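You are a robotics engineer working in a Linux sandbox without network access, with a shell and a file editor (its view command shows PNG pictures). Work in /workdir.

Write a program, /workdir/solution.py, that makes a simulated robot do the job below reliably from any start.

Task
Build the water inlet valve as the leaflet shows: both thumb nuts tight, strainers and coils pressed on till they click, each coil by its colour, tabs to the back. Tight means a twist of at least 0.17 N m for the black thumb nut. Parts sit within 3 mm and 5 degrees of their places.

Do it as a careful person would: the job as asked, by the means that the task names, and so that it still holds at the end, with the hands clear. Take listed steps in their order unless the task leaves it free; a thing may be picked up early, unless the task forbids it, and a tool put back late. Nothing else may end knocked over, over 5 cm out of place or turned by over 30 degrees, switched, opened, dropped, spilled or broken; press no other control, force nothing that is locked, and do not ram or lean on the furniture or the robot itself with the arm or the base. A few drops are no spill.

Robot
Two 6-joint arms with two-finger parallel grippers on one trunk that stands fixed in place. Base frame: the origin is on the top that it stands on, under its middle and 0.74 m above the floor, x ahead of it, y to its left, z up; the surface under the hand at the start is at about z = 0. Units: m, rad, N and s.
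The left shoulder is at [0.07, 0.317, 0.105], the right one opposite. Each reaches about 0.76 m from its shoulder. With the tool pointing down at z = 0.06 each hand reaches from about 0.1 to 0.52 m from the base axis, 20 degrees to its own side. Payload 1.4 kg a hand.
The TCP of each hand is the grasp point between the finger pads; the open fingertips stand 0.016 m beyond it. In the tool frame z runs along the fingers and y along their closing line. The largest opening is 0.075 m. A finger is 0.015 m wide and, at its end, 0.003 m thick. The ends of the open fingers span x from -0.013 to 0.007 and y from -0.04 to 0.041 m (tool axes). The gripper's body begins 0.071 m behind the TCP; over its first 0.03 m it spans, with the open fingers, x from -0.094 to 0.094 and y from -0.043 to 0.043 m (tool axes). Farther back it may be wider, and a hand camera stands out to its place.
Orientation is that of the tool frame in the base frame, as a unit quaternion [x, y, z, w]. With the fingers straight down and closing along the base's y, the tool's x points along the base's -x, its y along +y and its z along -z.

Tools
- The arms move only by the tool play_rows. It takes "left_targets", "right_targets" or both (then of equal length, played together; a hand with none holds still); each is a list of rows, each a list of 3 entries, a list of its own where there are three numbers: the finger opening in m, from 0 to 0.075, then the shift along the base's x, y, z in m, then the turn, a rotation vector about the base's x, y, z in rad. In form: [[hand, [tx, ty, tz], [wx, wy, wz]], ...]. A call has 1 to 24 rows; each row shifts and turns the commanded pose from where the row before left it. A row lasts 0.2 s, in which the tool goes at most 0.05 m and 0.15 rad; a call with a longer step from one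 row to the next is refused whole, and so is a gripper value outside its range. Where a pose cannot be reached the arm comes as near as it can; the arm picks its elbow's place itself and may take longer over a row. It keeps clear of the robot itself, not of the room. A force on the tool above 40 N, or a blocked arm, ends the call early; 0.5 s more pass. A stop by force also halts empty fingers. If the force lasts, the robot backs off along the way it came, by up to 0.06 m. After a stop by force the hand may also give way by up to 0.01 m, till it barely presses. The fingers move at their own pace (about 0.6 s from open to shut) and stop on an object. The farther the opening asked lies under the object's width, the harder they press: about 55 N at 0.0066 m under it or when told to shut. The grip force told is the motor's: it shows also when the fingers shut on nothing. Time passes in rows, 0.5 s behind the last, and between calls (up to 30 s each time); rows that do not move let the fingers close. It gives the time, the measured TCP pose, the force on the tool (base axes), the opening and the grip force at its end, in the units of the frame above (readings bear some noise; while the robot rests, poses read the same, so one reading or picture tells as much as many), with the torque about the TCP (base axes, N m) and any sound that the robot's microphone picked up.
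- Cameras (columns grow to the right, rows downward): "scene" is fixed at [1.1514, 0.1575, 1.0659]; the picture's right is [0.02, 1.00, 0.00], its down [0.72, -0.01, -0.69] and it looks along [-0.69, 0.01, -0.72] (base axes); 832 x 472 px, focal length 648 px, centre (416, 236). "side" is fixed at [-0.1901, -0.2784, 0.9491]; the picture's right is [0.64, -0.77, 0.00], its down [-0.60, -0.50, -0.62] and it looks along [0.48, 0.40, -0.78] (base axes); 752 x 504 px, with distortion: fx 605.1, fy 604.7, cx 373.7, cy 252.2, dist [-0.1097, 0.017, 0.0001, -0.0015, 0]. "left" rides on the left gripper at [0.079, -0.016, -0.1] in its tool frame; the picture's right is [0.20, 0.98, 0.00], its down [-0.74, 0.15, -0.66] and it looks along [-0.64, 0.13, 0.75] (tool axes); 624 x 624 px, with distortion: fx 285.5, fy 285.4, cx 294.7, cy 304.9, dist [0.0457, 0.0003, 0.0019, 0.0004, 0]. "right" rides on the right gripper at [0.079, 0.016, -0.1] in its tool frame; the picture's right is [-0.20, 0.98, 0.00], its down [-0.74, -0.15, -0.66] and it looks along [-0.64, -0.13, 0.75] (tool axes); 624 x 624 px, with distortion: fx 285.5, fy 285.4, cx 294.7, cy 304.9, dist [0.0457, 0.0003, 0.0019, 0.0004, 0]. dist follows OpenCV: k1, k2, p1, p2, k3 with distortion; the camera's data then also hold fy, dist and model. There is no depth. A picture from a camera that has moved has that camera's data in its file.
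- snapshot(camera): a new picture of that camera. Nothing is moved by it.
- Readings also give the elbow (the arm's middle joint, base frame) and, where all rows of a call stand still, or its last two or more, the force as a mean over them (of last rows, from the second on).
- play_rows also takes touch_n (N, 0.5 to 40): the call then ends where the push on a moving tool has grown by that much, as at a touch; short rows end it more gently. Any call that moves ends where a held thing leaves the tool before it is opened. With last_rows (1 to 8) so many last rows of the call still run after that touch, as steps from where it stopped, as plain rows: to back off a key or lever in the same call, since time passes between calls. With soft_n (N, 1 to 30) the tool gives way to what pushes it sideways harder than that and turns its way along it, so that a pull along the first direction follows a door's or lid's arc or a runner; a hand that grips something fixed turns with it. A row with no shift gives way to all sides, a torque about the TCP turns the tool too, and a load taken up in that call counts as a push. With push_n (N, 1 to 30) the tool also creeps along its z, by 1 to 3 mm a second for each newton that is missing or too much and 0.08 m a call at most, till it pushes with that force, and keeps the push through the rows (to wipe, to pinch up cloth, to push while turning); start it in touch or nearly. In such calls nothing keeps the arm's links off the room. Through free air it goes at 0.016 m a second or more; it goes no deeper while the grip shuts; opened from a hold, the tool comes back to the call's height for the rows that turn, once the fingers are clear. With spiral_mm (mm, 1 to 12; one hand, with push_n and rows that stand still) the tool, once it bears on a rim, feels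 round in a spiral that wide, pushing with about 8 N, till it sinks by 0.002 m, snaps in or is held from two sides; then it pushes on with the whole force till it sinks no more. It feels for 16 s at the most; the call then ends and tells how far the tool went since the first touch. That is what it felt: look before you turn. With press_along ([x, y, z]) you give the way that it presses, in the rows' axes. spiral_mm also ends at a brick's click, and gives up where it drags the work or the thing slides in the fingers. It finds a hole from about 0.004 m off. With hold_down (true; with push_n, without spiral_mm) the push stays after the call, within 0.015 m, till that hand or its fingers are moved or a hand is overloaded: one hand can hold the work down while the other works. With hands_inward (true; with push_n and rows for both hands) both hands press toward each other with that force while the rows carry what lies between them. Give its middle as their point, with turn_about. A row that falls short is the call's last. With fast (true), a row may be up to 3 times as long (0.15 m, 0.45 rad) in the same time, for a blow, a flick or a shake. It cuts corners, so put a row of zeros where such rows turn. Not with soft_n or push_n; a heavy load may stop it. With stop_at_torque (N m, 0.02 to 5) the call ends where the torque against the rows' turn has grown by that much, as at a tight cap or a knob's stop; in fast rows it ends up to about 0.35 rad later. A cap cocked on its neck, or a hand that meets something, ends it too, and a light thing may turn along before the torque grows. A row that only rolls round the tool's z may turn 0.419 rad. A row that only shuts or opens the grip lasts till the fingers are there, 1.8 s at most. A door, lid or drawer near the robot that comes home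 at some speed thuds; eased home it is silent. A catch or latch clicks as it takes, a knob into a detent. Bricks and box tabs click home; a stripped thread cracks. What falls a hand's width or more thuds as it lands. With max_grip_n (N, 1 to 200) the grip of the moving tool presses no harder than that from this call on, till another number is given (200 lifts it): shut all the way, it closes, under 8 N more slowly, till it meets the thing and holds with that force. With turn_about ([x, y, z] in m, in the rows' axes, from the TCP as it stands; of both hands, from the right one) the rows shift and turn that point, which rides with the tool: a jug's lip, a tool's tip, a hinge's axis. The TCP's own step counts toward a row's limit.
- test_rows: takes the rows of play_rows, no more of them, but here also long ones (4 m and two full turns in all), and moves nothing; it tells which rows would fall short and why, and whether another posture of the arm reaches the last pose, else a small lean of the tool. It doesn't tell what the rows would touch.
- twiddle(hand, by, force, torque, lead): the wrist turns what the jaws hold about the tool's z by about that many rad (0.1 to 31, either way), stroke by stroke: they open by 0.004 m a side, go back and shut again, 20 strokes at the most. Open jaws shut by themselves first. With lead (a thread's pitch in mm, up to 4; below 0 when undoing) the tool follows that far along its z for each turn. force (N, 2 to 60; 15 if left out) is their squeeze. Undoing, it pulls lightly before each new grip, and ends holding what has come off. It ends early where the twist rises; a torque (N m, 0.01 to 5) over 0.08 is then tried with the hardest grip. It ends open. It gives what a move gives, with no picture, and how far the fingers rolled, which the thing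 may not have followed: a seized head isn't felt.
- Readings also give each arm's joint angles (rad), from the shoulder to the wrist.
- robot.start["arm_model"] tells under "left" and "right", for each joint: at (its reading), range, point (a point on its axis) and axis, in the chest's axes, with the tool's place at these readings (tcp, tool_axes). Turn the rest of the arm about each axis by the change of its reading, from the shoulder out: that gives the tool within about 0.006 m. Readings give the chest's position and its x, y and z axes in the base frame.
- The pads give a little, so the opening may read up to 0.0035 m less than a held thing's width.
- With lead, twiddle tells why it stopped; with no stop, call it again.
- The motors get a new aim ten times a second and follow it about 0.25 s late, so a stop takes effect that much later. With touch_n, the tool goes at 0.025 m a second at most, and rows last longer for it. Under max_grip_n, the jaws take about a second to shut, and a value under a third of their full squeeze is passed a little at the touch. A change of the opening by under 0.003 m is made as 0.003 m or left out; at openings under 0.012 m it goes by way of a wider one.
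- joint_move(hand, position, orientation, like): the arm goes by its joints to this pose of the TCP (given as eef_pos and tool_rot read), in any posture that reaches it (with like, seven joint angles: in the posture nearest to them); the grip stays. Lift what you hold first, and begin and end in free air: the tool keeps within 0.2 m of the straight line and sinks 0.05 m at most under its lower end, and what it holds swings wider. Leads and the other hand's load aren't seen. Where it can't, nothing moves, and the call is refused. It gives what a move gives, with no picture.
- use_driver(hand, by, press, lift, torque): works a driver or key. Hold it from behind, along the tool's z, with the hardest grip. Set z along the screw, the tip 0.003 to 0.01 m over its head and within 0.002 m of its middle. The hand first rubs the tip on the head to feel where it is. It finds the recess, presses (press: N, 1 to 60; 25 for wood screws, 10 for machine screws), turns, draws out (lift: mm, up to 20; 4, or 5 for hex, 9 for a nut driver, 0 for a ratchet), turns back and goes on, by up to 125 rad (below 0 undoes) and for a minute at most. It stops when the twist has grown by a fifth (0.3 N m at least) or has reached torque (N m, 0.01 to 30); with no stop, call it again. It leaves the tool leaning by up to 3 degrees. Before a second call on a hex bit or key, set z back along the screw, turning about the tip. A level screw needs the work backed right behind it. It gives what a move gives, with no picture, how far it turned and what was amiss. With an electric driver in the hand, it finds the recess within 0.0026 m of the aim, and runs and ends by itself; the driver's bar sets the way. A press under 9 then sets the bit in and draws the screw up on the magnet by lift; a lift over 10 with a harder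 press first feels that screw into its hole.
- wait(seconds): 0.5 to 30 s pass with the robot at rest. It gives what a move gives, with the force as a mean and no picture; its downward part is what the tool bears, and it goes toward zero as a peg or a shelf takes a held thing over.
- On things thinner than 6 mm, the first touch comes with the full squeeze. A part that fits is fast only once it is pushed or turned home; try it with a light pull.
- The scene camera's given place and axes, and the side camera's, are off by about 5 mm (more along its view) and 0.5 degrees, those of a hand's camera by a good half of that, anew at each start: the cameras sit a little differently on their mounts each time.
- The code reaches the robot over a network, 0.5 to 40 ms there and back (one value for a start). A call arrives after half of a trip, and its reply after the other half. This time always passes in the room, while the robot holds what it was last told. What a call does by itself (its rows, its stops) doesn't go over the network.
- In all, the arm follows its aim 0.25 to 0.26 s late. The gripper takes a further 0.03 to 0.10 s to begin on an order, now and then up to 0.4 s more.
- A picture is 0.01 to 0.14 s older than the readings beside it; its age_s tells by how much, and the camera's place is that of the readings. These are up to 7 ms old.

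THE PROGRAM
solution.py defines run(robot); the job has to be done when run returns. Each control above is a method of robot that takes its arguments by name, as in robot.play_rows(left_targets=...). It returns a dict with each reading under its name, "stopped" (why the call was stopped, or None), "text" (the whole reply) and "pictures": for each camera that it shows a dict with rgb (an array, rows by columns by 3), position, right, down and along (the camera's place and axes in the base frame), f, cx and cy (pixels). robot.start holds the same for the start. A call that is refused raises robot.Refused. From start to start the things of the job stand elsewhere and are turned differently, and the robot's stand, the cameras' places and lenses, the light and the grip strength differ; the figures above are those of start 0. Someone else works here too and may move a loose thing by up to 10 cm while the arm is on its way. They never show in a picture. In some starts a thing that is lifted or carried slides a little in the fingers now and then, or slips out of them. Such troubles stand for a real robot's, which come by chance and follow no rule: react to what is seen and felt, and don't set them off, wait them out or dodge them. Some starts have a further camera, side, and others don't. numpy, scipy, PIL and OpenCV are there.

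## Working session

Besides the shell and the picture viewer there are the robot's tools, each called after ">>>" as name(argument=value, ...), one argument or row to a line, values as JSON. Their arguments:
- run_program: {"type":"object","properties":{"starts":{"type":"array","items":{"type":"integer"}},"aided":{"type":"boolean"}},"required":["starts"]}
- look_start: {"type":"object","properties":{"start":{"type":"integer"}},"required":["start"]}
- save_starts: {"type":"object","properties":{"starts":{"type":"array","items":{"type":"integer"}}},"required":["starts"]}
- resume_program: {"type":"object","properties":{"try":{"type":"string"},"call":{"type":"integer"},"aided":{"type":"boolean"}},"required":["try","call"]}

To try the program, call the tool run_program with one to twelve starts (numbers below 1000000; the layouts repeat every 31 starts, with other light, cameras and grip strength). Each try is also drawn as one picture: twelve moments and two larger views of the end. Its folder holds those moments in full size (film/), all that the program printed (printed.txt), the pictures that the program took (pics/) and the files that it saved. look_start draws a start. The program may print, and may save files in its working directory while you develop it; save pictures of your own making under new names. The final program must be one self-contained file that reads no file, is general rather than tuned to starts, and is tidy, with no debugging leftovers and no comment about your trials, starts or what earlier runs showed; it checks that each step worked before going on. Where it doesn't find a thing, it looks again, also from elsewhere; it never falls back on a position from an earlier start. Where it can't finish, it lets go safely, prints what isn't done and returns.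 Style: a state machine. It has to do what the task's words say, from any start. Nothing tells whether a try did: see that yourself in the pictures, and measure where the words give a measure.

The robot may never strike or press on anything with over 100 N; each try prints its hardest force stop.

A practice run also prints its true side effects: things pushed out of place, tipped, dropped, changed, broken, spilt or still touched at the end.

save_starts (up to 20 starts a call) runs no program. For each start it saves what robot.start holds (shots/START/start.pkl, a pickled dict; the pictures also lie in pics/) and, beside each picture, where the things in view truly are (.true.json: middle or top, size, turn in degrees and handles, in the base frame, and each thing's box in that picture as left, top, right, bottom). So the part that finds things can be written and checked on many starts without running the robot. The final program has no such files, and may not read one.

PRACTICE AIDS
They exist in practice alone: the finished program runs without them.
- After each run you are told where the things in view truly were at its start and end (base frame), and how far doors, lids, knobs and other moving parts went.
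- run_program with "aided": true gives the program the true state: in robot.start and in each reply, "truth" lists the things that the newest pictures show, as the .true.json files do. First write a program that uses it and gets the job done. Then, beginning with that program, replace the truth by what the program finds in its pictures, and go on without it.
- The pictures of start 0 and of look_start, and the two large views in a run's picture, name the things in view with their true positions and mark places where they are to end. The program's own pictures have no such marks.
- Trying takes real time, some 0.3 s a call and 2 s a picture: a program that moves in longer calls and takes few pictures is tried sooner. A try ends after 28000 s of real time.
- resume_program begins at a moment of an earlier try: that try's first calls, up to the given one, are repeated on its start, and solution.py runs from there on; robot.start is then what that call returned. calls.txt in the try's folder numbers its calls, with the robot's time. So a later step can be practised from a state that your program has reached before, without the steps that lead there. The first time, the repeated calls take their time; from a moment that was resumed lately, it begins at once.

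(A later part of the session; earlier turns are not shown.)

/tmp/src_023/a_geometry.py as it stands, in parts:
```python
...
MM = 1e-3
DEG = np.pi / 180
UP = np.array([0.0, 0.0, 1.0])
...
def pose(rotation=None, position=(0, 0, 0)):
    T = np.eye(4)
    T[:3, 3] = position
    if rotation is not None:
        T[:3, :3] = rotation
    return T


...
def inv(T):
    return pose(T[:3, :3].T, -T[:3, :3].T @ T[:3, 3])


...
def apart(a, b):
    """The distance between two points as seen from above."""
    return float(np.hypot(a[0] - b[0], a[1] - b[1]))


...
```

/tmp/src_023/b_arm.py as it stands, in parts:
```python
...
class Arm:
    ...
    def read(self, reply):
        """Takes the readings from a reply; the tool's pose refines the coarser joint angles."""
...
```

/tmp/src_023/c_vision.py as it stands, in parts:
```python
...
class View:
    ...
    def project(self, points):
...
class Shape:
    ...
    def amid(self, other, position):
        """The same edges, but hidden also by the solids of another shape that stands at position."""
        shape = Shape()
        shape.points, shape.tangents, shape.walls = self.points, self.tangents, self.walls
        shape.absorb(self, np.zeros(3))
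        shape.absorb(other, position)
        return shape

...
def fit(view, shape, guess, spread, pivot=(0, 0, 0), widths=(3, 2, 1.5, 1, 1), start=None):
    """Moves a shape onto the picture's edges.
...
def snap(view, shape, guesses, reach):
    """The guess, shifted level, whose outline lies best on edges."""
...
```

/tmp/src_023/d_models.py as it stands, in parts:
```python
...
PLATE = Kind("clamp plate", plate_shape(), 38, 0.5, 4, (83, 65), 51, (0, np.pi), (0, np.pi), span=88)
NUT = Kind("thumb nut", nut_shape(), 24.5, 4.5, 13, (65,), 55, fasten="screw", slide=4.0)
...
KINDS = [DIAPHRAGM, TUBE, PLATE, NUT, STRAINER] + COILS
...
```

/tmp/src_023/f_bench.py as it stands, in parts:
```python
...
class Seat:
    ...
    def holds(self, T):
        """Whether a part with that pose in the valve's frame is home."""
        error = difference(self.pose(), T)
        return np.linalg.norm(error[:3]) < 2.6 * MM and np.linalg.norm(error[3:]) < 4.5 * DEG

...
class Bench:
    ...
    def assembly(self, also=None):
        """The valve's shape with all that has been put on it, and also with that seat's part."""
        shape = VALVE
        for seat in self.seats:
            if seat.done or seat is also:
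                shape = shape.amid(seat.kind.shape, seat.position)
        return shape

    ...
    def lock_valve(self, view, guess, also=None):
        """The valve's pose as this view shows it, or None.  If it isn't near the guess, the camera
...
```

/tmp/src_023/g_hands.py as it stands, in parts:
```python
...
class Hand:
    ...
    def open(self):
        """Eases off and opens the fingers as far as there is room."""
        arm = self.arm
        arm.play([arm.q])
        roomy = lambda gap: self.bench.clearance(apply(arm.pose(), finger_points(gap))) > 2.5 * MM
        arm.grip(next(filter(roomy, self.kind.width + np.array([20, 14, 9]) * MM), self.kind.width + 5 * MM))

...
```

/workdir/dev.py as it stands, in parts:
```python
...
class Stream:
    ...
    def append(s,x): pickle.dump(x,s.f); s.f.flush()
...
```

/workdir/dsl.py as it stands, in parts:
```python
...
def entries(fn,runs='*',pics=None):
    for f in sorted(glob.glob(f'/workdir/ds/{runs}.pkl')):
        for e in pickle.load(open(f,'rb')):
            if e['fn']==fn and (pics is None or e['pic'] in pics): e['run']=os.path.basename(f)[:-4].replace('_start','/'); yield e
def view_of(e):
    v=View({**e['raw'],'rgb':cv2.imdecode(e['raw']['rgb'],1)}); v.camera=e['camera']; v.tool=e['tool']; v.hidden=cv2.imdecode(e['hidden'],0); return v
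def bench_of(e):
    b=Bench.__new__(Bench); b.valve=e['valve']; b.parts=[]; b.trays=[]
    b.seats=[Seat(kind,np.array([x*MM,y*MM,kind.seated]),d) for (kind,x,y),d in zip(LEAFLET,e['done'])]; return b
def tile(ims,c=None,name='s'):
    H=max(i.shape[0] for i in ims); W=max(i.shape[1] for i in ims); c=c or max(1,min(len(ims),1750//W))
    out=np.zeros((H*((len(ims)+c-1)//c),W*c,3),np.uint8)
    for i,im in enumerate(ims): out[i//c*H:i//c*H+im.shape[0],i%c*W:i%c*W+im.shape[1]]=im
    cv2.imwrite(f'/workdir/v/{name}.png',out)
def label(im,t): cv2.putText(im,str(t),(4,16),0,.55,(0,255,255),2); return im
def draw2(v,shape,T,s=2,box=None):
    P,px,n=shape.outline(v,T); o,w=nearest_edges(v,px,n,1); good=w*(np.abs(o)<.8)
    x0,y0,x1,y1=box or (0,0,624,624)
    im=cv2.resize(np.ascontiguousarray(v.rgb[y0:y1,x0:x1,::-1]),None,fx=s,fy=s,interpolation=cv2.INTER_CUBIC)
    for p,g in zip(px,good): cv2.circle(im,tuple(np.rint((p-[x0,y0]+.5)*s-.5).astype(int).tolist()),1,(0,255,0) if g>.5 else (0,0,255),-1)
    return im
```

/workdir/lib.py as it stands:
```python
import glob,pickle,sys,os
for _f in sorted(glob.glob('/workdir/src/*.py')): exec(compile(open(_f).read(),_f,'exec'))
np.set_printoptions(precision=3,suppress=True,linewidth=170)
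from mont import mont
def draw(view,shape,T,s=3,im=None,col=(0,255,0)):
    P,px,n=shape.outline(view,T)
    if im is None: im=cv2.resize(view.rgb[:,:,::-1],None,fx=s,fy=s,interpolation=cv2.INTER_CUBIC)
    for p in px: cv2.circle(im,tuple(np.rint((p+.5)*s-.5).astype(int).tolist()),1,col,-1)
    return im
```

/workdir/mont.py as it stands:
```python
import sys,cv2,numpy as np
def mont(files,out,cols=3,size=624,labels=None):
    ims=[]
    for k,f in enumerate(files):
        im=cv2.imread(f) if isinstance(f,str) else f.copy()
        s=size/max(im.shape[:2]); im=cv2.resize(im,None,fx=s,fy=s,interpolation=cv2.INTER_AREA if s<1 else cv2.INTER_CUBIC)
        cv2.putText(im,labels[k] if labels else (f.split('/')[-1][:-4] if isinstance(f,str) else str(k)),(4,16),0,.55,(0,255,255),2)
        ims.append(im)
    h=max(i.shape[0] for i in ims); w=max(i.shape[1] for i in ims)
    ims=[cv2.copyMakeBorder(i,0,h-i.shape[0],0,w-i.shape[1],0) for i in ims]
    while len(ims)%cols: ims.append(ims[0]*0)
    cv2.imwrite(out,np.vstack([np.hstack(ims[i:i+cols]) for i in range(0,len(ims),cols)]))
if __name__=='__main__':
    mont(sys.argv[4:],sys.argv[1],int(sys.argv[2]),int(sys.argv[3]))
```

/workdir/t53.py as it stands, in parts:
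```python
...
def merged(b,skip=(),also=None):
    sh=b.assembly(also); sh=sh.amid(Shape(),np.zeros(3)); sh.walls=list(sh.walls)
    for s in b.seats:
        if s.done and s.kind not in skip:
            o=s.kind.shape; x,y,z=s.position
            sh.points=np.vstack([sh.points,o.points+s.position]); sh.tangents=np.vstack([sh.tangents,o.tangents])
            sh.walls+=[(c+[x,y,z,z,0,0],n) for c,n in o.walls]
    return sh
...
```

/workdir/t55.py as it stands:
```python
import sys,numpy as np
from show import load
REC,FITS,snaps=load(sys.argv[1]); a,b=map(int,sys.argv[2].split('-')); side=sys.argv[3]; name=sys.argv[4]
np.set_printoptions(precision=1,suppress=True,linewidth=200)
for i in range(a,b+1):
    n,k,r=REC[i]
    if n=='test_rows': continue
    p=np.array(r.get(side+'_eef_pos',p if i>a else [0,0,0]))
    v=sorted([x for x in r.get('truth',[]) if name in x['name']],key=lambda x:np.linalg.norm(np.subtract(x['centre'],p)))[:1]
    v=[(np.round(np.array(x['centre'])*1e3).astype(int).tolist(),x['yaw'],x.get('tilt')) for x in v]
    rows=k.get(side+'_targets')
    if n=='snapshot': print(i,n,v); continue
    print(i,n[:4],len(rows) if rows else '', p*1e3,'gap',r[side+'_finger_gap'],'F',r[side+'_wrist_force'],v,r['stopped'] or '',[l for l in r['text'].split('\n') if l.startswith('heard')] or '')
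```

```bash
cd /workdir && for d in runs/02[0-3]*; do awk -v d=$d '/=====/{k=$2" "$3} /HELD/{h=$0} /BEAR/{b=$2" z "$5" "$7$8$9$10} /heard: snap/{getline; print d,k,"snap at",$2,$5,$NF,"| prev",b,"|",substr(h,1,35)} /does not click/{print d,k,"NO CLICK",substr(h,1,35)}' $d/log.txt; done | cut -c6-150 | grep strainer; for d in runs/023*; do awk -v d=$d '/=====/{k=$2" "$3} /HELD/{h=$0} /BEAR/{b=$2" z "$5} /heard: snap/{getline; print d,k,"snap at",$2,$5,$NF,"| prev",b}' $d/log.txt; done | cut -c6-150 | grep coil
```

```text
021_start23 strainer at snap at 12 24.0 14.4] | prev 9 z 25.4 [0.60.911.5] | 
021_start23 strainer at snap at 15 23.4 16.6] | prev 12 z 24.5 [-1.40.13.7] | 
023_start35 strainer at snap at 15 24.2 16.7] | prev 12 z 25.2 [-0.70.613.8] |  HELD 130 [ 0.57  0.37 27.61] by [ 
023_start35 strainer at snap at 15 22.9 16.6] | prev 12 z 24.3 [0.3-1.13.6] |  HELD 141 [ 0.23  0.4  27.28] by [-
023_start36 strainer at snap at 15 24.4 17.5] | prev 12 z 25.3 [-0.10.314.8] |  HELD 125 [-0.35  0.33 27.44] by [ 
023_start36 strainer at snap at 12 23.8 14.3] | prev 9 z 24.8 [0.5-1.210.6] |  HELD 131 [ 0.18  0.4  27.01] by [ 
023_start47 strainer at snap at 12 22.8 13.7] | prev 9 z 23.9 [1.1-0.212.1] |  HELD 166 [ 0.44  0.39 28.97] by [-
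023_start47 strainer at snap at 12 23.8 14.6] | prev 9 z 25.0 [0.90.612.2] |  HELD 173 [-0.19  0.33 28.04] by [-
023_start62 strainer at NO CLICK  HELD 135 [ 0.1   0.49 26.95] by [ 
023_start62 strainer at NO CLICK  HELD 135 [ 0.1   0.49 26.95] by [ 
023_start62 strainer at snap at 12 22.5 ] | prev 9 z 23.8 [-0.5-0.111.8] |  HELD 145 [ 0.18  0.61 28.1 ] by [ 
023_start62 strainer at snap at 12 23.1 13.5] | prev 9 z 24.1 [-1.1-0.612.1] |  HELD 163 [ 0.34  0.48 27.94] by [ 
023_start73 strainer at NO CLICK  HELD 120 [-0.35  0.3  26.6 ] by [ 
023_start73 strainer at NO CLICK  HELD 120 [-0.35  0.3  26.6 ] by [ 
023_start73 strainer at snap at 12 24.7 13.5] | prev 9 z 25.9 [0.3-1.11.7] |  HELD 130 [-0.51  0.23 27.23] by [ 
023_start73 strainer at snap at 15 24.0 ] | prev 12 z 24.8 [2.4-2.14.9] |  HELD 136 [ 0.56  0.34 27.85] by [ 
023_start35 red coil snap at 15 56.2 17.5] | prev 12 z 57.6
023_start35 white coil snap at 15 55.7 15.1] | prev 12 z 56.5
023_start35 blue coil snap at 18 54.9 19.4] | prev 15 z 56.1
023_start36 red coil snap at 12 54.8 14.1] | prev 9 z 57.0
023_start36 white coil snap at 15 55.3 17.9] | prev 12 z 56.3
023_start36 blue coil snap at 15 54.9 16.6] | prev 12 z 56.0
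023_start47 red coil snap at 15 54.5 17.9] | prev 12 z 55.4
023_start47 white coil snap at 15 55.4 17.1] | prev 12 z 56.3
023_start47 blue coil snap at 12 57.2 16.4] | prev 9 z 58.3
023_start62 red coil snap at 15 54.6 17.4] | prev 12 z 55.7
023_start73 red coil snap at 15 56.3 ] | prev 12 z 57.2
023_start73 white coil snap at 15 55.9 17.7] | prev 12 z 56.5
023_start73 blue coil snap at 15 55.4 17.3] | prev 12 z 56.2
```

```bash
cd /workdir && for s in 62 73 26; do grep -B4 "in the way" runs/023_start$s/log.txt | cut -c1-170; done; python t55.py 023_start62 434-441 right plate;  python t55.py 023_start26 889-896 right nut; for d in runs/023*; do awk '/=====/{k=$2" "$3; pl=($NF!="None")} /LOWER/{if(pl) printf "%s:%s ",substr(k,1,5),$3} END{print ""}' $d/log.txt; done
```

```text
 TAKEN gap 0.0378 held [-0.22  0.03 13.1 ] tilt 0.6
 HELD 83 [-0.11 -0.28 13.19] by [ 0.11 -0.31  0.09] [-0.72 -0.37 -0.39]
   settle True calls=0 from [0.56 0.38 0.8 ] [ 0.1  -0.23  0.03] to [0.56 0.38 0.8 ] [ 0.1  -0.23  0.03]
 LOWER short 7.1 F [0.  4.2 6.2]
SETBACK in hand_over: something is in the way of the clamp plate [call 441 pic 84] 
   settle True calls=0 from [ 2.65  0.65 -0.  ] [ 0.15 -0.03 -0.14] to [ 2.65  0.65 -0.  ] [ 0.15 -0.03 -0.14]
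 LOWER short 7.7 F [1.  1.6 5.4]
SETBACK in hand_over: something is in the way of the clamp plate [call 454 pic 86] 
 TAKEN gap 0.0378 held [ 0.45  0.01 12.56] tilt 0.3
 HELD 86 [ 0.48 -0.28 12.36] by [ 0.02 -0.29 -0.2 ] [-0.48 -0.6   0.08]
   settle True calls=0 from [1.07 0.92 0.45] [ 0.27 -0.54  0.1 ] to [1.07 0.92 0.45] [ 0.27 -0.54  0.1 ]
 LOWER short 7.7 F [0.5 4.1 7.6]
SETBACK in hand_over: something is in the way of the clamp plate [call 417 pic 87] 
   [894 t=1016.5] play_rows {} None ['stops so far: 1']
   settle True calls=1 from [-1.23 -0.17 -4.83] [-0.31  0.07  0.22] to [-0.78  0.99 -1.59] [-0.08  0.04  0.19]
   [895 t=1018.2] play_rows {} None ['stops so far: 1']
 LOWER short 7.3 F [0.5 3.9 5.6]
SETBACK in hand_over: something is in the way of the thumb nut [call 895 pic 144] 
434 play 1 [ 355.6 -109.1   29.9] gap 0.0378 F [1.6, 0.0, 0.2] [([349, -100, 18], -89.0, 0)]  
435 play 8 [ 353.2 -109.9   44.6] gap 0.0378 F [-1.7, -1.1, -4.9] [([347, -101, 32], -89.0, 1)]  
436 snapshot [([347, -101, 32], -89.0, 1)]
437 join  [ 353.5 -109.9   44.4] gap 0.0378 F [0.0, -0.6, -1.3] [([347, -101, 32], -89.0, 1)]  
438 play 21 [142.5 -33.1  43.1] gap 0.0378 F [0.5, -1.8, -1.3] [([127, -19, 24], -91.0, 2)]  
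439 snapshot [([127, -19, 24], -91.0, 2)]
440 play 5 [142.9 -32.4  25.9] gap 0.0378 F [-1.7, -1.1, -1.2] [([127, -19, 7], -91.0, 2)]  
441 play 6 [142.9 -31.9  25.2] gap 0.0378 F [0.0, 4.2, 6.2] [([127, -19, 7], -91.0, 2)]  
diaph:3.2 diaph:3.5 guide:2.3 guide:2.6 
diaph:3.6 diaph:3.3 guide:2.2 guide:2.1 
clamp:5.2 thumb:1.8 
clamp:6.8 thumb:3.0 white:3.6 
clamp:4.8 thumb:1.9 white:2.4 
clamp:7.1 clamp:7.7 clamp:6.3 thumb:2.7 
diaph:-0.8 
clamp:7.7 clamp:6.6 thumb:2.0 white:3.1 Traceback (most recent call last):
  File "/workdir/t55.py", line 8, in <module>
    p=np.array(r.get(side+'_eef_pos',p if i>a else [0,0,0]))
                                     ^
NameError: name 'p' is not defined. Did you mean: 'np'?
```

```bash
cd /workdir && cat > t56.py <<'E'
exec(open('/workdir/dsl.py').read())
ims=[]
for e in entries('locate'):
    k=KINDS[e['kind']]
    if e['result'] is None and k is NUT:
        v=view_of(e); c=v.project(e['guess'][:3,3]+UP*.007).astype(int); box=(c[0]-45,c[1]-45,c[0]+45,c[1]+45)
        g=snap(v,k.shape,[e['guess']],e['reach']); f=fit(v,k.shape,g,[.7*DEG,.7*DEG,1e-4,5*MM,5*MM,3*MM],widths=(3,3,2,2,1.5,1,1))
        ims.append(label(draw2(v,k.shape,f.pose,4.5,box),f"{e['run']} {e['pic']} r{e['reach']} q{f.quality:.2f}"))
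tile(ims)
E
python t56.py
```

```text
(no output)
```

View /workdir/v/s.png

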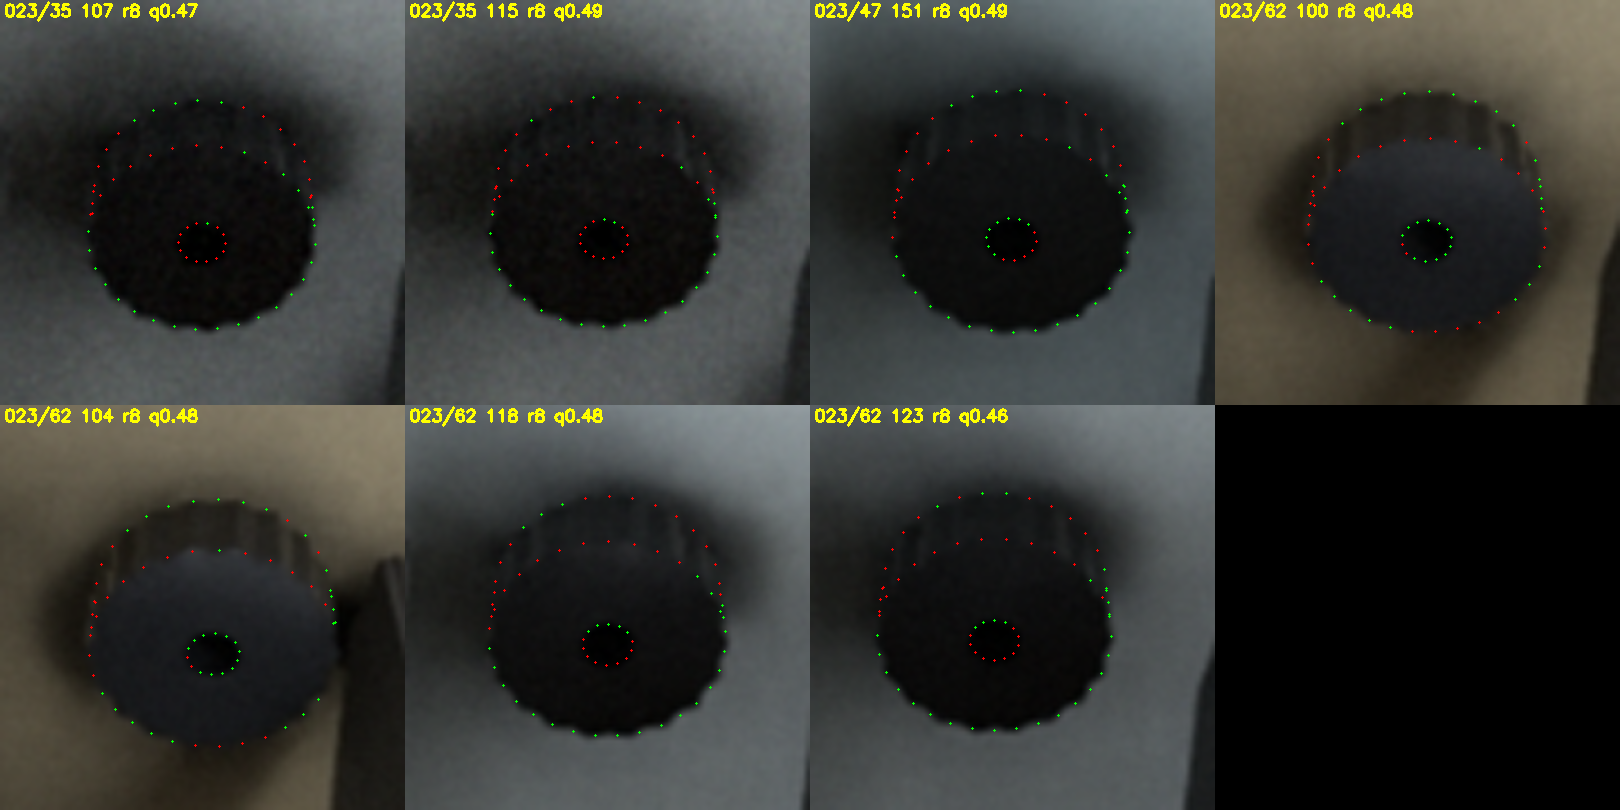

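```bash
cd /workdir && sed -i 's/^for i in range(a,b+1):/p=np.zeros(3)\nfor i in range(a,b+1):/; s/p if i>a else \[0,0,0\]/p/' t55.py && awk '/===== diaphragm at \+0 mm call 206/{p=1} /call 345/{p=0} p' runs/023_start71/log.txt | grep -v "valve q=0.[0-5]" | cut -c1-160; python t55.py 023_start71 222-242 right diaph
```

```text
===== diaphragm at +0 mm call 206 t 296.1 wall 299 left part [ 86.05 187.53   3.47] heading 330 lean 0 cost 0.06 place (array([370., -20.]), 90)
   fit#39 diaphragm q=0.85 n=90 at [ 86.62 184.95   2.37] tilt 1.0 moved [ 0.69 -0.13 -1.1 ] [-0.16  0.69  0.01]
   fit#40 diaphragm q=0.75 n=84 at [ 86.29 184.61   2.39] tilt 1.0 moved [ 0.4  -0.04  0.02] [-0.16  0.04  0.  ]
   settle True calls=1 from [-0.15 -1.18 -3.24] [-0.37 -0.22 -0.16] to [ 0.71 -0.62  0.21] [ 0.03 -0.38 -0.16]
 TAKEN gap 0.0101 held [-0.87  0.   21.38] tilt 1.0
 HELD 41 [-1.01  0.17 21.3 ] by [-0.13  0.17 -0.08] [ 0.08 -0.02 -0.  ]
   settle True calls=1 from [ 2.5   0.98 -3.84] [-0.1   0.19  0.23] to [-0.35 -0.24 -0.03] [-0.14  0.14 -0.11]
 LOWER short -0.8 F [ 0.4 -0.4  0.4]
===== diaphragm at +0 mm call 231 t 335.2 wall 334 right part [370.14 -19.64  -2.35] heading 315 lean 0 cost 0.00 place None
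   fit#43 diaphragm q=0.80 n=90 at [374.98 -22.74  -3.43] tilt 0.7 moved [ 0.77  0.7  -1.09] [0.4  0.61 0.  ]
   fit#44 diaphragm q=0.74 n=83 at [372.1  -19.83  -3.27] tilt 1.1 moved [0.22 0.51 0.16] [ 0.33  0.26 -0.  ]
   settle True calls=6 from [-0.58  1.97 -7.43] [-0.19  0.   -0.14] to [-0.37  0.32 -0.62] [-0.59 -0.26 -0.14]
 TAKEN gap 0.0101 held [ 0.14  0.09 22.22] tilt 1.1
 HELD 45 [-0.26 -0.4  22.16] by [-0.39 -0.49 -0.06] [ 0.1  -0.13  0.  ]
   fit#46 valve q=0.75 n=469 at [211.49 -52.68  -0.71] tilt 1.0 moved [ 1.39 -0.51 -0.71] [-0.15  1.02 -0.28]
   settle True calls=6 from [ 2.4   1.19 -7.94] [0.04 0.83 0.15] to [0.05 0.05 0.39] [-0.01  0.08  0.09]
   fit#47 valve q=0.72 n=457 at [210.23 -52.43  -0.74] tilt 1.0 moved [-1.27  0.26 -0.74] [-0.25  0.96  0.36]
   settle True calls=2 from [-1.09  0.57  0.4 ] [-0.09  0.02  0.45] to [ 0.05 -0.    0.44] [-0.3  -0.37  0.46]
   fit#48 valve q=0.73 n=458 at [209.74 -52.19  -0.69] tilt 1.1 moved [-0.49  0.24 -0.69] [-0.17  1.1   0.02]
 ALIGNED [ 0.55 -0.18  2.03] [ 0.22  0.23 -0.47] call 262
 SLID 49 [ 1.79 -0.21 14.92] by [ 2.05  0.19 -7.25] [  1.98 -26.09   0.43]
SETBACK in enter: the diaphragm has swung in the fingers [call 265 pic 49] 
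 SLID 51 [ 3.02 -0.5  15.42] by [ 1.23 -0.29  0.51] [-0.02 -0.38 -0.02]
SETBACK in align: the diaphragm has swung in the fingers [call 270 pic 51] 
 SLID 53 [ 1.61  0.   15.28] by [-1.42  0.5  -0.14] [0.14 0.37 0.08]
   [279 t=396.5] play_rows {} None ['right hand out of reach, approached as far as the arm can: row 3 (row 3: joint 4 at its end (1 is at the shoulder); short b
   settle False calls=1 from [-0.75 -1.62 -3.46] [-13.38  14.89  -0.26] to [15.51 11.16  1.54] [-12.24  12.87  -0.11]
   [280 t=397.6] play_rows {} None ['right hand out of reach, approached as far as the arm can: row 3 (row 3: joint 4 at its end (1 is at the shoulder); short b
 LOWER short 4.5 F [-3.1 -0.5  7.7]
===== diaphragm at +0 mm call 286 t 402.4 wall 416 right part [356.92 -28.84   3.03] heading 315 lean 0 cost 0.00 place None
   fit#54 diaphragm q=0.76 n=92 at [355.84 -28.46  -2.3 ] tilt 0.7 moved [ 2.52  2.08 -5.33] [0.04 0.71 0.  ]
   fit#55 diaphragm q=0.75 n=84 at [356.25 -28.6   -3.3 ] tilt 1.3 moved [ 1.17  0.99 -1.  ] [ 0.77  0.33 -0.01]
   settle True calls=1 from [ 0.11  1.86 -6.91] [-0.11  0.04  0.13] to [-0.62 -0.59  0.66] [-0.4  -0.31  0.13]
SETBACK in take: the fingers did not close on the diaphragm [call 294 pic 55] 
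SURVEYED 57 2
PARTS [('strainer', [324.0, 158.0, 2.0], 0), ('diaphragm', [354.0, -31.0, 2.0], 0), ('guide tube', [254.0, 143.0, 3.0], 0)]
===== diaphragm at +0 mm call 312 t 442.1 wall 451 right part [354.33 -31.42   1.61] heading 45 lean 0 cost 0.00 place None
   fit#58 diaphragm q=0.78 n=92 at [355.28 -28.92  -2.66] tilt 0.9 moved [ 2.16  1.87 -4.27] [0.16 0.85 0.  ]
   fit#59 diaphragm q=0.74 n=85 at [355.4  -29.15  -2.97] tilt 1.4 moved [ 0.36  0.56 -0.31] [ 0.34  0.33 -0.  ]
   settle True calls=8 from [ 0.06  1.13 -6.15] [-0.15  0.11  0.09] to [-0.2  -0.16  0.31] [-0.15 -0.28  0.09]
SETBACK in take: the fingers did not close on the diaphragm [call 327 pic 59] 
SURVEYED 61 2
PARTS [('strainer', [324.0, 159.0, 2.0], 0), ('diaphragm', [353.0, -25.0, 2.0], 0), ('guide tube', [254.0, 143.0, 3.0], 0)]
222 play  [ 298.2 -465.4  153.8] gap 0.032 F [2.5, -1.0, 0.7] [([277, -69, 40], -152.0, 0)]  
223 play  [ 298.2 -465.4  153.8] gap 0.032 F [2.3, -1.5, 0.2] [([277, -69, 40], -152.0, 0)]  
224 play  [ 298.2 -465.4  153.8] gap 0.032 F [3.1, -0.8, 2.0] [([277, -69, 40], -152.0, 0)]  
225 play  [ 298.2 -465.4  153.8] gap 0.032 F [1.6, -0.4, 0.8] [([277, -69, 40], -152.0, 0)]  
226 join  [ 298.2 -465.4  153.8] gap 0.032 F [2.6, -1.2, 0.6] [([277, -69, 40], -152.0, 0)]  
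227 play  [ 298.2 -465.4  153.8] gap 0.032 F [2.0, -0.4, 1.7] [([277, -69, 40], -152.0, 0)]  
228 join  [ 298.2 -465.4  153.8] gap 0.032 F [1.8, -0.3, 1.8] [([277, -69, 40], -152.0, 0)]  
229 play  [ 298.2 -465.4  153.8] gap 0.032 F [2.7, -1.6, 1.5] [([277, -69, 40], -152.0, 0)]  
232 join  [ 298.3 -465.3  153.6] gap 0.032 F [-0.7, 0.4, 0.2] [([277, -69, 40], -152.0, 0)]  
233 play 24 [383.6  -5.4  57.6] gap 0.032 F [-7.2, -5.7, -2.2] [([393, -23, 7], -69.0, 0)]  
234 play 1 [383.6  -5.3  57.7] gap 0.032 F [-4.7, -3.2, -1.1] [([393, -23, 7], -69.0, 0)]  
235 snapshot [([393, -23, 7], -69.0, 0)]
236 play 5 [390.2  -9.3  47. ] gap 0.032 F [-2.2, -1.3, -0.1] [([393, -23, 7], -69.0, 0)]  
237 play 8 [390.   -9.7  31. ] gap 0.032 F [-2.6, -3.7, 0.3] [([393, -23, 7], -69.0, 0)]  
238 snapshot [([393, -23, 7], -69.0, 0)]
239 play 3 [387.8  -9.   26.1] gap 0.032 F [-4.0, -3.3, -1.3] [([393, -23, 7], -69.0, 0)]  
240 play 3 [387.8  -8.9  26.1] gap 0.032 F [-5.2, -4.5, -0.4] [([393, -23, 7], -69.0, 0)]  
241 play 3 [389.   -7.7  24.5] gap 0.032 F [1.5, 2.0, 2.0] [([393, -23, 7], -69.0, 0)]  
242 play 3 [388.8  -7.6  24.5] gap 0.032 F [-0.2, -0.2, 0.4] [([393, -23, 7], -69.0, 0)]  
```

```bash
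cd /workdir && python t55.py 023_start71 260-297 right diaph | cut -c1-150; python show.py 023_start71 45,48,49,51,53,55,59,67 3 230,170,370,330
```

```text
260 play 3 [222.3 -49.3  70.5] gap 0.0101 F [-0.3, 0.0, 0.3] [([231, -68, 53], -26.0, 1)]  
261 play 1 [222.2 -49.2  70.5] gap 0.0101 F [-0.6, -1.0, 0.3] [([231, -68, 53], -26.0, 1)]  
262 snapshot [([231, -68, 53], -26.0, 1)]
263 play 6 [221.8 -49.6  65.9] gap 0.0101 F [-2.3, -4.6, 1.9] [([231, -69, 50], -26.0, 2)]  
264 play 3 [221.8 -49.4  65.6] gap 0.0101 F [-2.6, -4.5, 4.3] [([231, -69, 50], -26.0, 2)]  
265 snapshot [([231, -69, 50], -26.0, 2)]
266 play 7 [220.6 -51.   68. ] gap 0.0101 F [0.0, -0.5, -1.0] [([230, -70, 51], -26.0, 3)]  
267 snapshot [([230, -70, 51], -26.0, 3)]
268 join  [220.6 -51.   67.9] gap 0.0101 F [0.1, -0.7, 0.9] [([230, -70, 51], -26.0, 3)]  
269 play 18 [217.2 -44.   61.2] gap 0.0101 F [-2.4, -3.9, -0.7] [([230, -66, 52], -23.0, 27)]  
270 snapshot [([230, -66, 52], -23.0, 27)]
271 play 7 [218.  -44.4  61.2] gap 0.0101 F [-1.0, -0.5, -0.3] [([230, -66, 52], -23.0, 27)]  
272 snapshot [([230, -66, 52], -23.0, 27)]
275 join  [217.9 -44.3  61.2] gap 0.0101 F [-0.5, -0.3, -0.5] [([230, -66, 52], -23.0, 27)]  
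276 play 22 [391.8   0.5  45.3] gap 0.0101 F [3.3, 2.5, 1.7] [([393, -15, 29], -68.0, 2)]  
277 snapshot [([393, -15, 29], -68.0, 2)]
278 play 6 [392.4  -1.3  27. ] gap 0.0101 F [-3.0, -1.3, -0.6] [([390, -17, 11], -68.0, 6)]  
279 play 5 [374.4 -11.7  21. ] gap 0.0101 F [9.0, 9.5, 10.9] [([379, -27, 8], -68.0, 6)]  
280 play 8 [374.5 -13.2  20.3] gap 0.0101 F [-3.1, -0.5, 7.7] [([378, -28, 8], -68.0, 6)]  
281 play 1 [374.3 -13.4  20.2] gap 0.0101 F [-3.7, -0.6, 8.5] [([378, -28, 8], -68.0, 6)]  
282 play 1 [363.5 -28.5  15.2] gap 0.0324 F [-8.7, -6.5, 9.7] [([376, -30, 7], -69.0, 0)]  
283 join  [363.8 -27.7  16.8] gap 0.0324 F [-3.1, -3.0, 4.1] [([376, -30, 7], -69.0, 0)]  
284 play 9 [361.7 -27.8  40.9] gap 0.0324 F [2.0, 1.1, -1.2] [([376, -30, 7], -69.0, 0)]  
287 join  [361.7 -28.1  40.4] gap 0.0324 F [-0.9, -0.4, 0.5] [([376, -30, 7], -69.0, 0)]  
288 play 18 [372.1 -16.   62.1] gap 0.0324 F [-1.8, -1.8, -0.5] [([376, -30, 7], -69.0, 0)]  
289 snapshot [([376, -30, 7], -69.0, 0)]
290 play 5 [371.1 -16.1  47.2] gap 0.0324 F [0.9, -0.5, 0.7] [([376, -30, 7], -69.0, 0)]  
291 play 8 [371.6 -15.6  30.1] gap 0.0324 F [-2.0, -3.2, -1.0] [([376, -30, 7], -69.0, 0)]  
292 snapshot [([376, -30, 7], -69.0, 0)]
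293 play 3 [372.3 -13.1  22.5] gap 0.0324 F [-2.1, -1.6, -2.6] [([376, -30, 7], -69.0, 0)]  
294 play 1 [372.4 -13.5  22.7] gap 0.0246 F [2.9, 2.4, 0.9] [([375, -30, 7], -72.0, 1)]  
295 play 1 [372.4 -13.6  22.6] gap 0.0246 F [-0.4, 0.1, -0.1] [([375, -30, 7], -72.0, 1)]  
296 play 1 [372.4 -13.6  22.6] gap 0.0328 F [0.6, 0.0, 0.0] [([375, -30, 7], -72.0, 0)]  
297 join  [372.4 -13.6  22.6] gap 0.0328 F [0.1, -0.4, -0.1] [([375, -30, 7], -72.0, 0)]  
```

View /workdir/v/s.png

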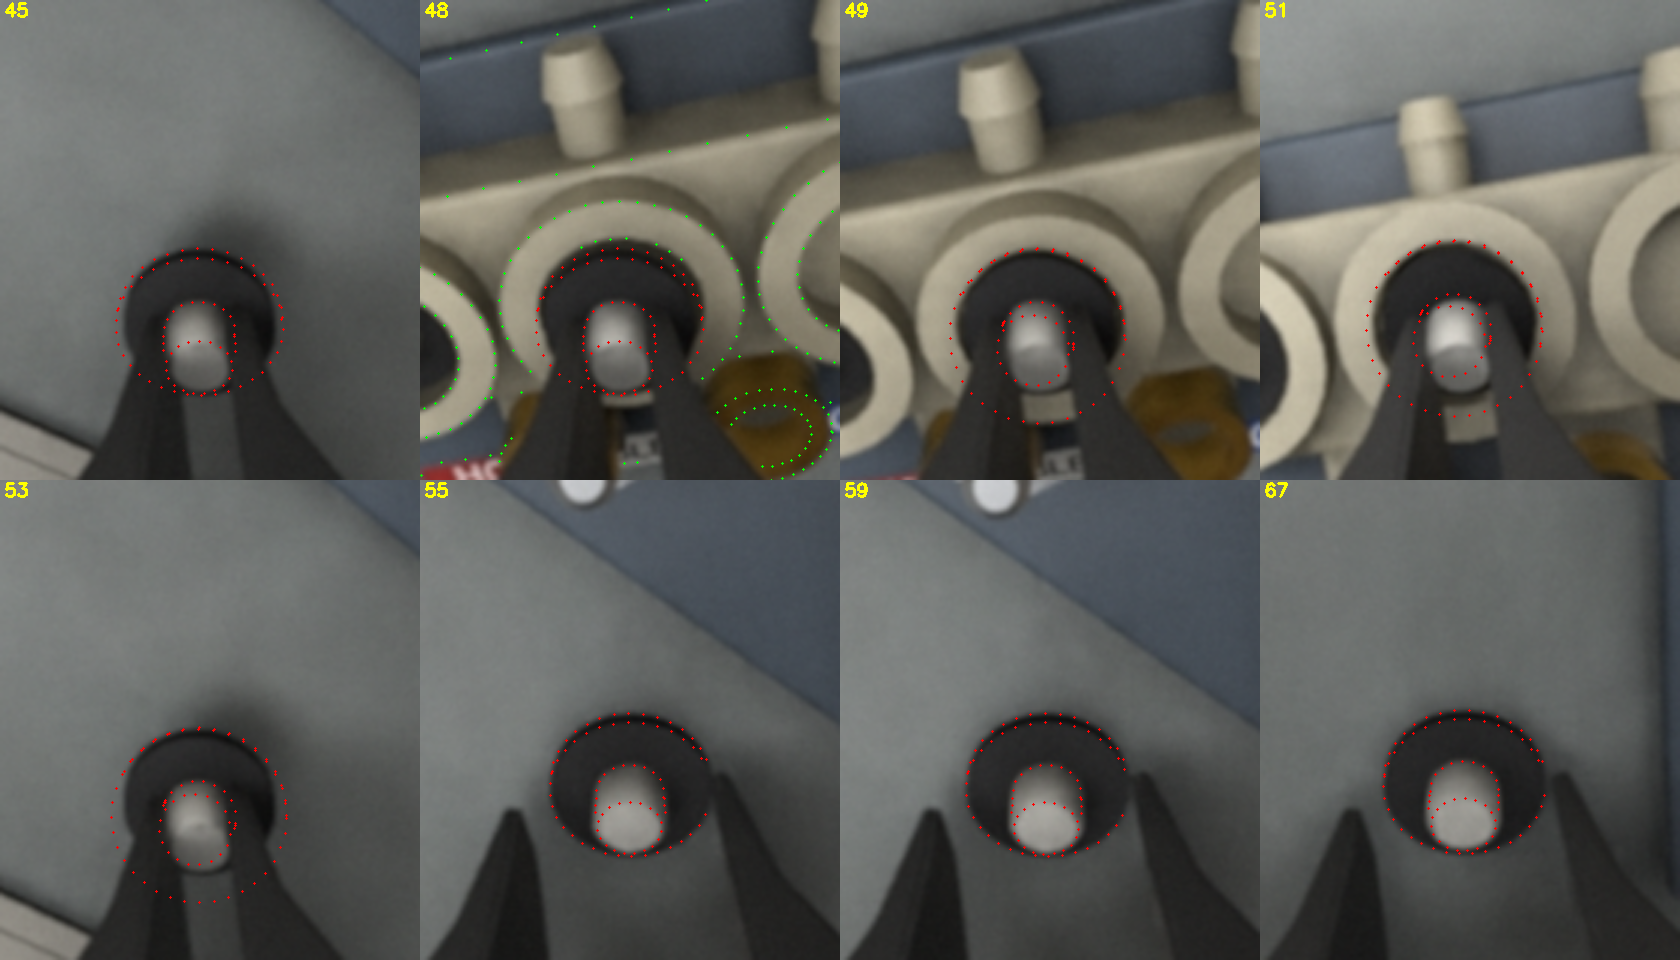

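```bash
cd /workdir && for d in runs/023*; do echo $d; awk '/=====/{k=$2} /RIM/{print "   ",k,$0} /SLID/{print "   ",k,$0}' $d/log.txt | cut -c1-110; done; cat > t57.py <<'E'
exec(open('/workdir/dsl.py').read())
import collections
res=collections.defaultdict(list)
for e in entries('locate'):
    if e['reach']!=8 or e['result'] is None: continue
    k=KINDS[e['kind']]; v=view_of(e); T=e['result']
    tr=min(e['truth'],key=lambda a:apart(a['centre'],T[:3,3])+(k.name not in a['name'])); floor=tr['foot_top_z'][0]
    zs=[]
    for g in (1,2.2):
        v=view_of(e)
        if g!=1: v.rgb=(v.rgb/255.)**g*255*1.5
        f=fit(v,k.shape,T,[.7*DEG,.7*DEG,1e-4 if k.grips is None else 10*DEG,15*MM,15*MM,15*MM],widths=(1.5,1,1,1)); zs.append((f.pose[2,3]-floor)*1e3)
    res[e['run'],e['side'],k.name.split()[-1]].append(zs)
for k,v in res.items(): print(k,len(v),np.round(np.mean(v,0),1),np.round(np.std(v,0),1))
E
python t57.py
```

```text
runs/023_start26
    diaphragm  RIM [ 0.86  0.16 -1.36]
    diaphragm  RIM [ 0.91  0.16 -1.44]
    diaphragm  RIM [ 1.01  0.18 -1.59]
    guide  RIM [ 1.04  0.18 -1.91]
    guide  RIM [ 0.91  0.16 -1.67]
runs/023_start33
    diaphragm  RIM [ 0.6   0.13 -0.98]
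    guide  RIM [ 0.42  0.08 -0.78]
runs/023_start35
    diaphragm  RIM [ 0.82 -0.17 -1.26]
    guide  RIM [ 0.58 -0.12 -1.03]
    guide  RIM [ 0.44 -0.09 -0.78]
    strainer  RIM [ 1.   -0.21 -1.63]
    strainer  SLID 135 [ 0.95  0.26 27.21] by [-0.62  0.1   1.24] [ 0.02  1.02 -0.  ]
runs/023_start36
    diaphragm  SLID 55 [ 1.96  0.   18.11] by [ 2.11 -0.35 -3.06] [ 1.79  1.25 -0.03]
    diaphragm  RIM [-1.94  0.4   3.  ]
    thumb  RIM [-1.24  0.25  1.87]
runs/023_start47
    diaphragm  RIM [ 0.96 -0.22 -1.56]
    guide  RIM [ 0.4  -0.1  -0.77]
    guide  RIM [ 0.07 -0.02 -0.14]
    guide  RIM [ 0.03 -0.01 -0.06]
    guide  RIM [-0.02  0.    0.04]
    guide  RIM [-0.09  0.02  0.18]
    guide  RIM [-0.03  0.01  0.05]
    guide  RIM [ 0.12 -0.03 -0.23]
    guide  RIM [ 0.21 -0.05 -0.39]
    guide  RIM [-0.02  0.01  0.05]
    guide  RIM [ 0.13 -0.03 -0.25]
runs/023_start62
    guide  RIM [ 0.32 -0.07 -0.59]
runs/023_start71
    diaphragm  SLID 49 [ 1.79 -0.21 14.92] by [ 2.05  0.19 -7.25] [  1.98 -26.09   0.43]
    diaphragm  SLID 51 [ 3.02 -0.5  15.42] by [ 1.23 -0.29  0.51] [-0.02 -0.38 -0.02]
    diaphragm  SLID 53 [ 1.61  0.   15.28] by [-1.42  0.5  -0.14] [0.14 0.37 0.08]
runs/023_start73
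    guide  RIM [ 0.38 -0.08 -0.66]
('023/26', 'right', 'diaphragm') 3 [3.9 5.1] [0.3 0.2]
('023/26', 'left', 'diaphragm') 3 [2.6 3.4] [1.  0.7]
('023/26', 'right', 'tube') 3 [2.4 2.5] [0.8 1. ]
('023/26', 'left', 'tube') 2 [-0.9 -0.5] [0.1 0.1]
('023/26', 'right', 'plate') 1 [-1.7 -2.2] [0. 0.]
('023/26', 'right', 'nut') 3 [-1.6 -0.8] [1.4 1.4]
('023/33', 'right', 'diaphragm') 3 [0.8 1.9] [0.  0.2]
('023/33', 'left', 'diaphragm') 2 [0.8 1.2] [0.4 0.2]
('023/33', 'right', 'tube') 4 [-0.3  0.3] [0.5 0.6]
('023/33', 'left', 'tube') 2 [-1.9 -1.5] [0.2 0.1]
('023/33', 'right', 'plate') 1 [ 0.4 -0.1] [0. 0.]
('023/33', 'right', 'nut') 3 [0.6 1.9] [0.9 1. ]
('023/35', 'left', 'diaphragm') 3 [1.8 2.9] [1.2 1.3]
('023/35', 'left', 'tube') 3 [-0.5 -0.3] [0.2 0.2]
('023/35', 'right', 'plate') 1 [-3.7 -3.8] [0. 0.]
('023/35', 'left', 'plate') 1 [1.6 1.3] [0. 0.]
('023/35', 'left', 'nut') 2 [0.8 1.8] [2.2 2.5]
('023/35', 'right', 'nut') 1 [-3.3 -2.5] [0. 0.]
('023/35', 'left', 'strainer') 2 [-2. -2.] [0.2 0.4]
('023/35', 'left', 'coil') 3 [1.4 1.1] [0.4 0.2]
('023/36', 'left', 'diaphragm') 3 [2.3 2.8] [1.6 1.5]
('023/36', 'left', 'tube') 3 [-0.5 -0.5] [0.5 0.4]
('023/36', 'right', 'plate') 1 [-3.  -3.1] [0. 0.]
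('023/36', 'left', 'plate') 1 [2.8 2.7] [0. 0.]
('023/36', 'left', 'nut') 3 [2.3 3. ] [1.2 1.7]
('023/36', 'right', 'nut') 1 [-3.1 -2.3] [0. 0.]
('023/36', 'left', 'strainer') 2 [-1.5 -1.6] [0.4 0.4]
('023/36', 'left', 'coil') 3 [3.1 3.1] [0.8 0.7]
('023/36', 'right', 'coil') 1 [1.4 1.2] [0. 0.]
('023/47', 'left', 'diaphragm') 3 [0.1 0.8] [0.7 0.3]
('023/47', 'left', 'tube') 3 [-1.5 -1.4] [0.3 0.2]
('023/47', 'right', 'plate') 1 [-2.8 -2.9] [0. 0.]
('023/47', 'left', 'plate') 1 [0.8 0.6] [0. 0.]
('023/47', 'left', 'nut') 2 [-0.4  0.8] [1.1 1.6]
('023/47', 'right', 'nut') 1 [-2.3 -1.5] [0. 0.]
('023/47', 'left', 'strainer') 2 [-2.6 -2.7] [0.1 0. ]
('023/47', 'left', 'coil') 3 [1.2 1.1] [1.1 0.9]
('023/47', 'right', 'coil') 1 [-0.6 -0.8] [0. 0.]
('023/62', 'left', 'diaphragm') 3 [1.8 2.8] [0.9 0.9]
('023/62', 'left', 'tube') 3 [-0.4 -0.2] [0.3 0.2]
('023/62', 'right', 'plate') 1 [-5.  -5.2] [0. 0.]
('023/62', 'left', 'plate') 1 [4.1 3.9] [0. 0.]
('023/62', 'left', 'nut') 2 [3.9 4.3] [2.  2.5]
('023/62', 'right', 'nut') 1 [-5.4 -4.4] [0. 0.]
('023/62', 'left', 'strainer') 4 [1.1 1.3] [2.9 3.2]
('023/62', 'left', 'coil') 1 [3.8 3.8] [0. 0.]
('023/62', 'right', 'coil') 1 [-1.8 -1.9] [0. 0.]
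('023/71', 'right', 'diaphragm') 6 [-2.5 -1.3] [1.7 1.9]
('023/71', 'left', 'diaphragm') 1 [2.4 3.2] [0. 0.]
('023/73', 'left', 'diaphragm') 3 [0.5 1.1] [0.5 0.6]
('023/73', 'left', 'tube') 3 [-0.2 -0.1] [0.3 0.2]
('023/73', 'right', 'plate') 1 [-4.5 -4.7] [0. 0.]
('023/73', 'left', 'plate') 1 [3.5 3.2] [0. 0.]
('023/73', 'left', 'nut') 2 [2.8 3.5] [1.4 1.8]
('023/73', 'right', 'nut') 1 [-4.1 -3.2] [0. 0.]
('023/73', 'left', 'strainer') 3 [0.2 0.1] [2.4 2.3]
('023/73', 'left', 'coil') 3 [4.  3.9] [0.7 0.7]
('023/73', 'right', 'coil') 1 [-2.  -2.2] [0. 0.]
```

```bash
cd /workdir && cat > t58.py <<'E'
from t53 import *
import collections
res=collections.defaultdict(list)
for e in entries('in_seat'):
    if e.get('result') is None: continue
    b=bench_of(e); s=b.seats[e['seat']]; k=s.kind
    if not s.holds(e['result']): continue
    v=view_of(e); V=b.lock_valve(v,b.valve,s); row=[]
    for g in (1,2.2):
        v=view_of(e)
        if g!=1: v.rgb=(v.rgb/255.)**g*255*1.5
        W=fit(v,merged(b,(PLATE,),s),V,[DEG]*3+[4*MM]*3,widths=(1.5,1,1)).pose; P=W@s.pose()
        f=fit(v,k.shape.amid(b.assembly(),-s.position),P,[.3*DEG,.3*DEG,1e-4 if k.grips is None else 10*DEG,15*MM,15*MM,15*MM],widths=(2,1.5,1,1,1))
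        row+=list((inv(v.tool)@f.pose-inv(v.tool)@P)[:3,3]*1e3)
    res[k.name.split()[-1],e['run']].append(row)
for k in sorted(res): v=res[k]; print(k,len(v),np.round(np.mean(v,0),1),np.round(np.std(v,0)[[2,5]],1))
E
python t58.py
```

```text
('coil', '023/35') 3 [ 0.4  0.  -1.1  0.6 -0.  -1.4] [0.6 0.9]
('coil', '023/36') 3 [ 0.4  0.1 -1.1  0.4  0.1 -1.1] [0.6 0.7]
('coil', '023/47') 3 [ 0.4 -0.1 -1.2  0.4 -0.  -1.1] [0.9 0.5]
('coil', '023/62') 1 [ 0.2  0.  -1.5  0.7 -0.1 -2.2] [0. 0.]
('coil', '023/73') 3 [ 0.4 -0.  -1.4  0.5 -0.1 -1.3] [0.5 0.6]
('diaphragm', '023/26') 3 [ 0.4  0.4 -1.  -2.1 -0.1  3.4] [0.3 0.2]
('diaphragm', '023/33') 3 [ 0.7  0.4 -1.4 -1.5  0.   2.4] [0.1 0.4]
('diaphragm', '023/35') 3 [ 1.2 -0.5 -2.3  0.  -0.3 -0.2] [0.4 0.6]
('diaphragm', '023/36') 3 [ 0.8 -0.6 -1.9 -0.  -0.4 -0.4] [0.5 0.3]
('diaphragm', '023/47') 3 [ 0.1 -0.1 -0.9 -0.8  0.1  0.7] [0.3 0.4]
('diaphragm', '023/62') 3 [ 0.6 -0.3 -1.3 -0.4 -0.1  0.8] [1.6 3.1]
('diaphragm', '023/71') 1 [ 0.6  0.4 -1.1 -1.5 -0.2  2.6] [0. 0.]
('diaphragm', '023/73') 3 [ 0.6 -0.2 -1.1 -0.1 -0.   0.2] [0.3 1.7]
('nut', '023/35') 2 [-0.1 -0.3  0.   1.1 -0.4 -1.8] [0.2 0.4]
('nut', '023/36') 2 [ 0.6 -0.5 -1.   1.2 -0.6 -2. ] [0.8 0.9]
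('nut', '023/47') 2 [ 0.3 -0.1 -0.3  1.2 -0.4 -1.9] [0.6 0.9]
('nut', '023/62') 2 [-0.   0.   0.5  1.  -0.2 -1.6] [0.1 0.1]
('nut', '023/73') 2 [ 0.7 -0.4 -1.   1.3 -0.6 -2.1] [0.2 0.4]
('plate', '023/26') 1 [0.4 0.6 0.1 0.3 0.5 0.8] [0. 0.]
('plate', '023/33') 1 [ 0.7 -0.2 -0.2  0.6 -0.3  0.5] [0. 0.]
('plate', '023/35') 1 [ 0.5 -0.3  0.7  0.5 -0.3  1.2] [0. 0.]
('plate', '023/36') 1 [ 0.4 -0.6  0.5  0.3 -0.6  0.8] [0. 0.]
('plate', '023/47') 1 [-0.6  0.5  0.1 -0.6  0.5  0.3] [0. 0.]
('plate', '023/62') 1 [ 1.   0.2 -0.1  1.   0.2  0.4] [0. 0.]
('plate', '023/73') 1 [0.5 0.1 0.9 0.5 0.1 1. ] [0. 0.]
('strainer', '023/35') 2 [-0.5 -0.   0.9  0.7 -0.4 -0.9] [0.  0.6]
('strainer', '023/36') 2 [-0.7  0.2  1.3  2.1 -0.4 -2.6] [0.2 0.1]
('strainer', '023/47') 2 [-0.6  0.3  1.5 -0.7  0.4  1.9] [0.1 0.1]
('strainer', '023/62') 2 [-0.   0.2  1.2 -0.2  0.2  1.5] [0.4 0.3]
('strainer', '023/73') 2 [-0.4  0.1  0.9  0.1 -0.1  0.2] [0.1 0.2]
('tube', '023/26') 3 [0.4 0.5 0.5 0.2 0.5 0.8] [1.  1.2]
('tube', '023/33') 3 [ 0.1 -0.   0.1  0.2 -0.1 -0.1] [0.3 0.4]
('tube', '023/35') 3 [ 0.5 -0.3 -0.2  0.3 -0.2  0.1] [1.3 0.7]
('tube', '023/36') 3 [ 0.3 -0.6  0.2  0.4 -0.6 -0.2] [0.6 0.7]
('tube', '023/47') 3 [ 0.2 -0.5 -0.1  0.3 -0.6 -0.6] [0.5 0.5]
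('tube', '023/62') 3 [ 0.5 -0.2  0.   0.7 -0.3 -0.5] [0.4 0.5]
('tube', '023/73') 3 [ 0.5 -0.2  0.1  0.5 -0.1  0.1] [0.8 0.6]
```

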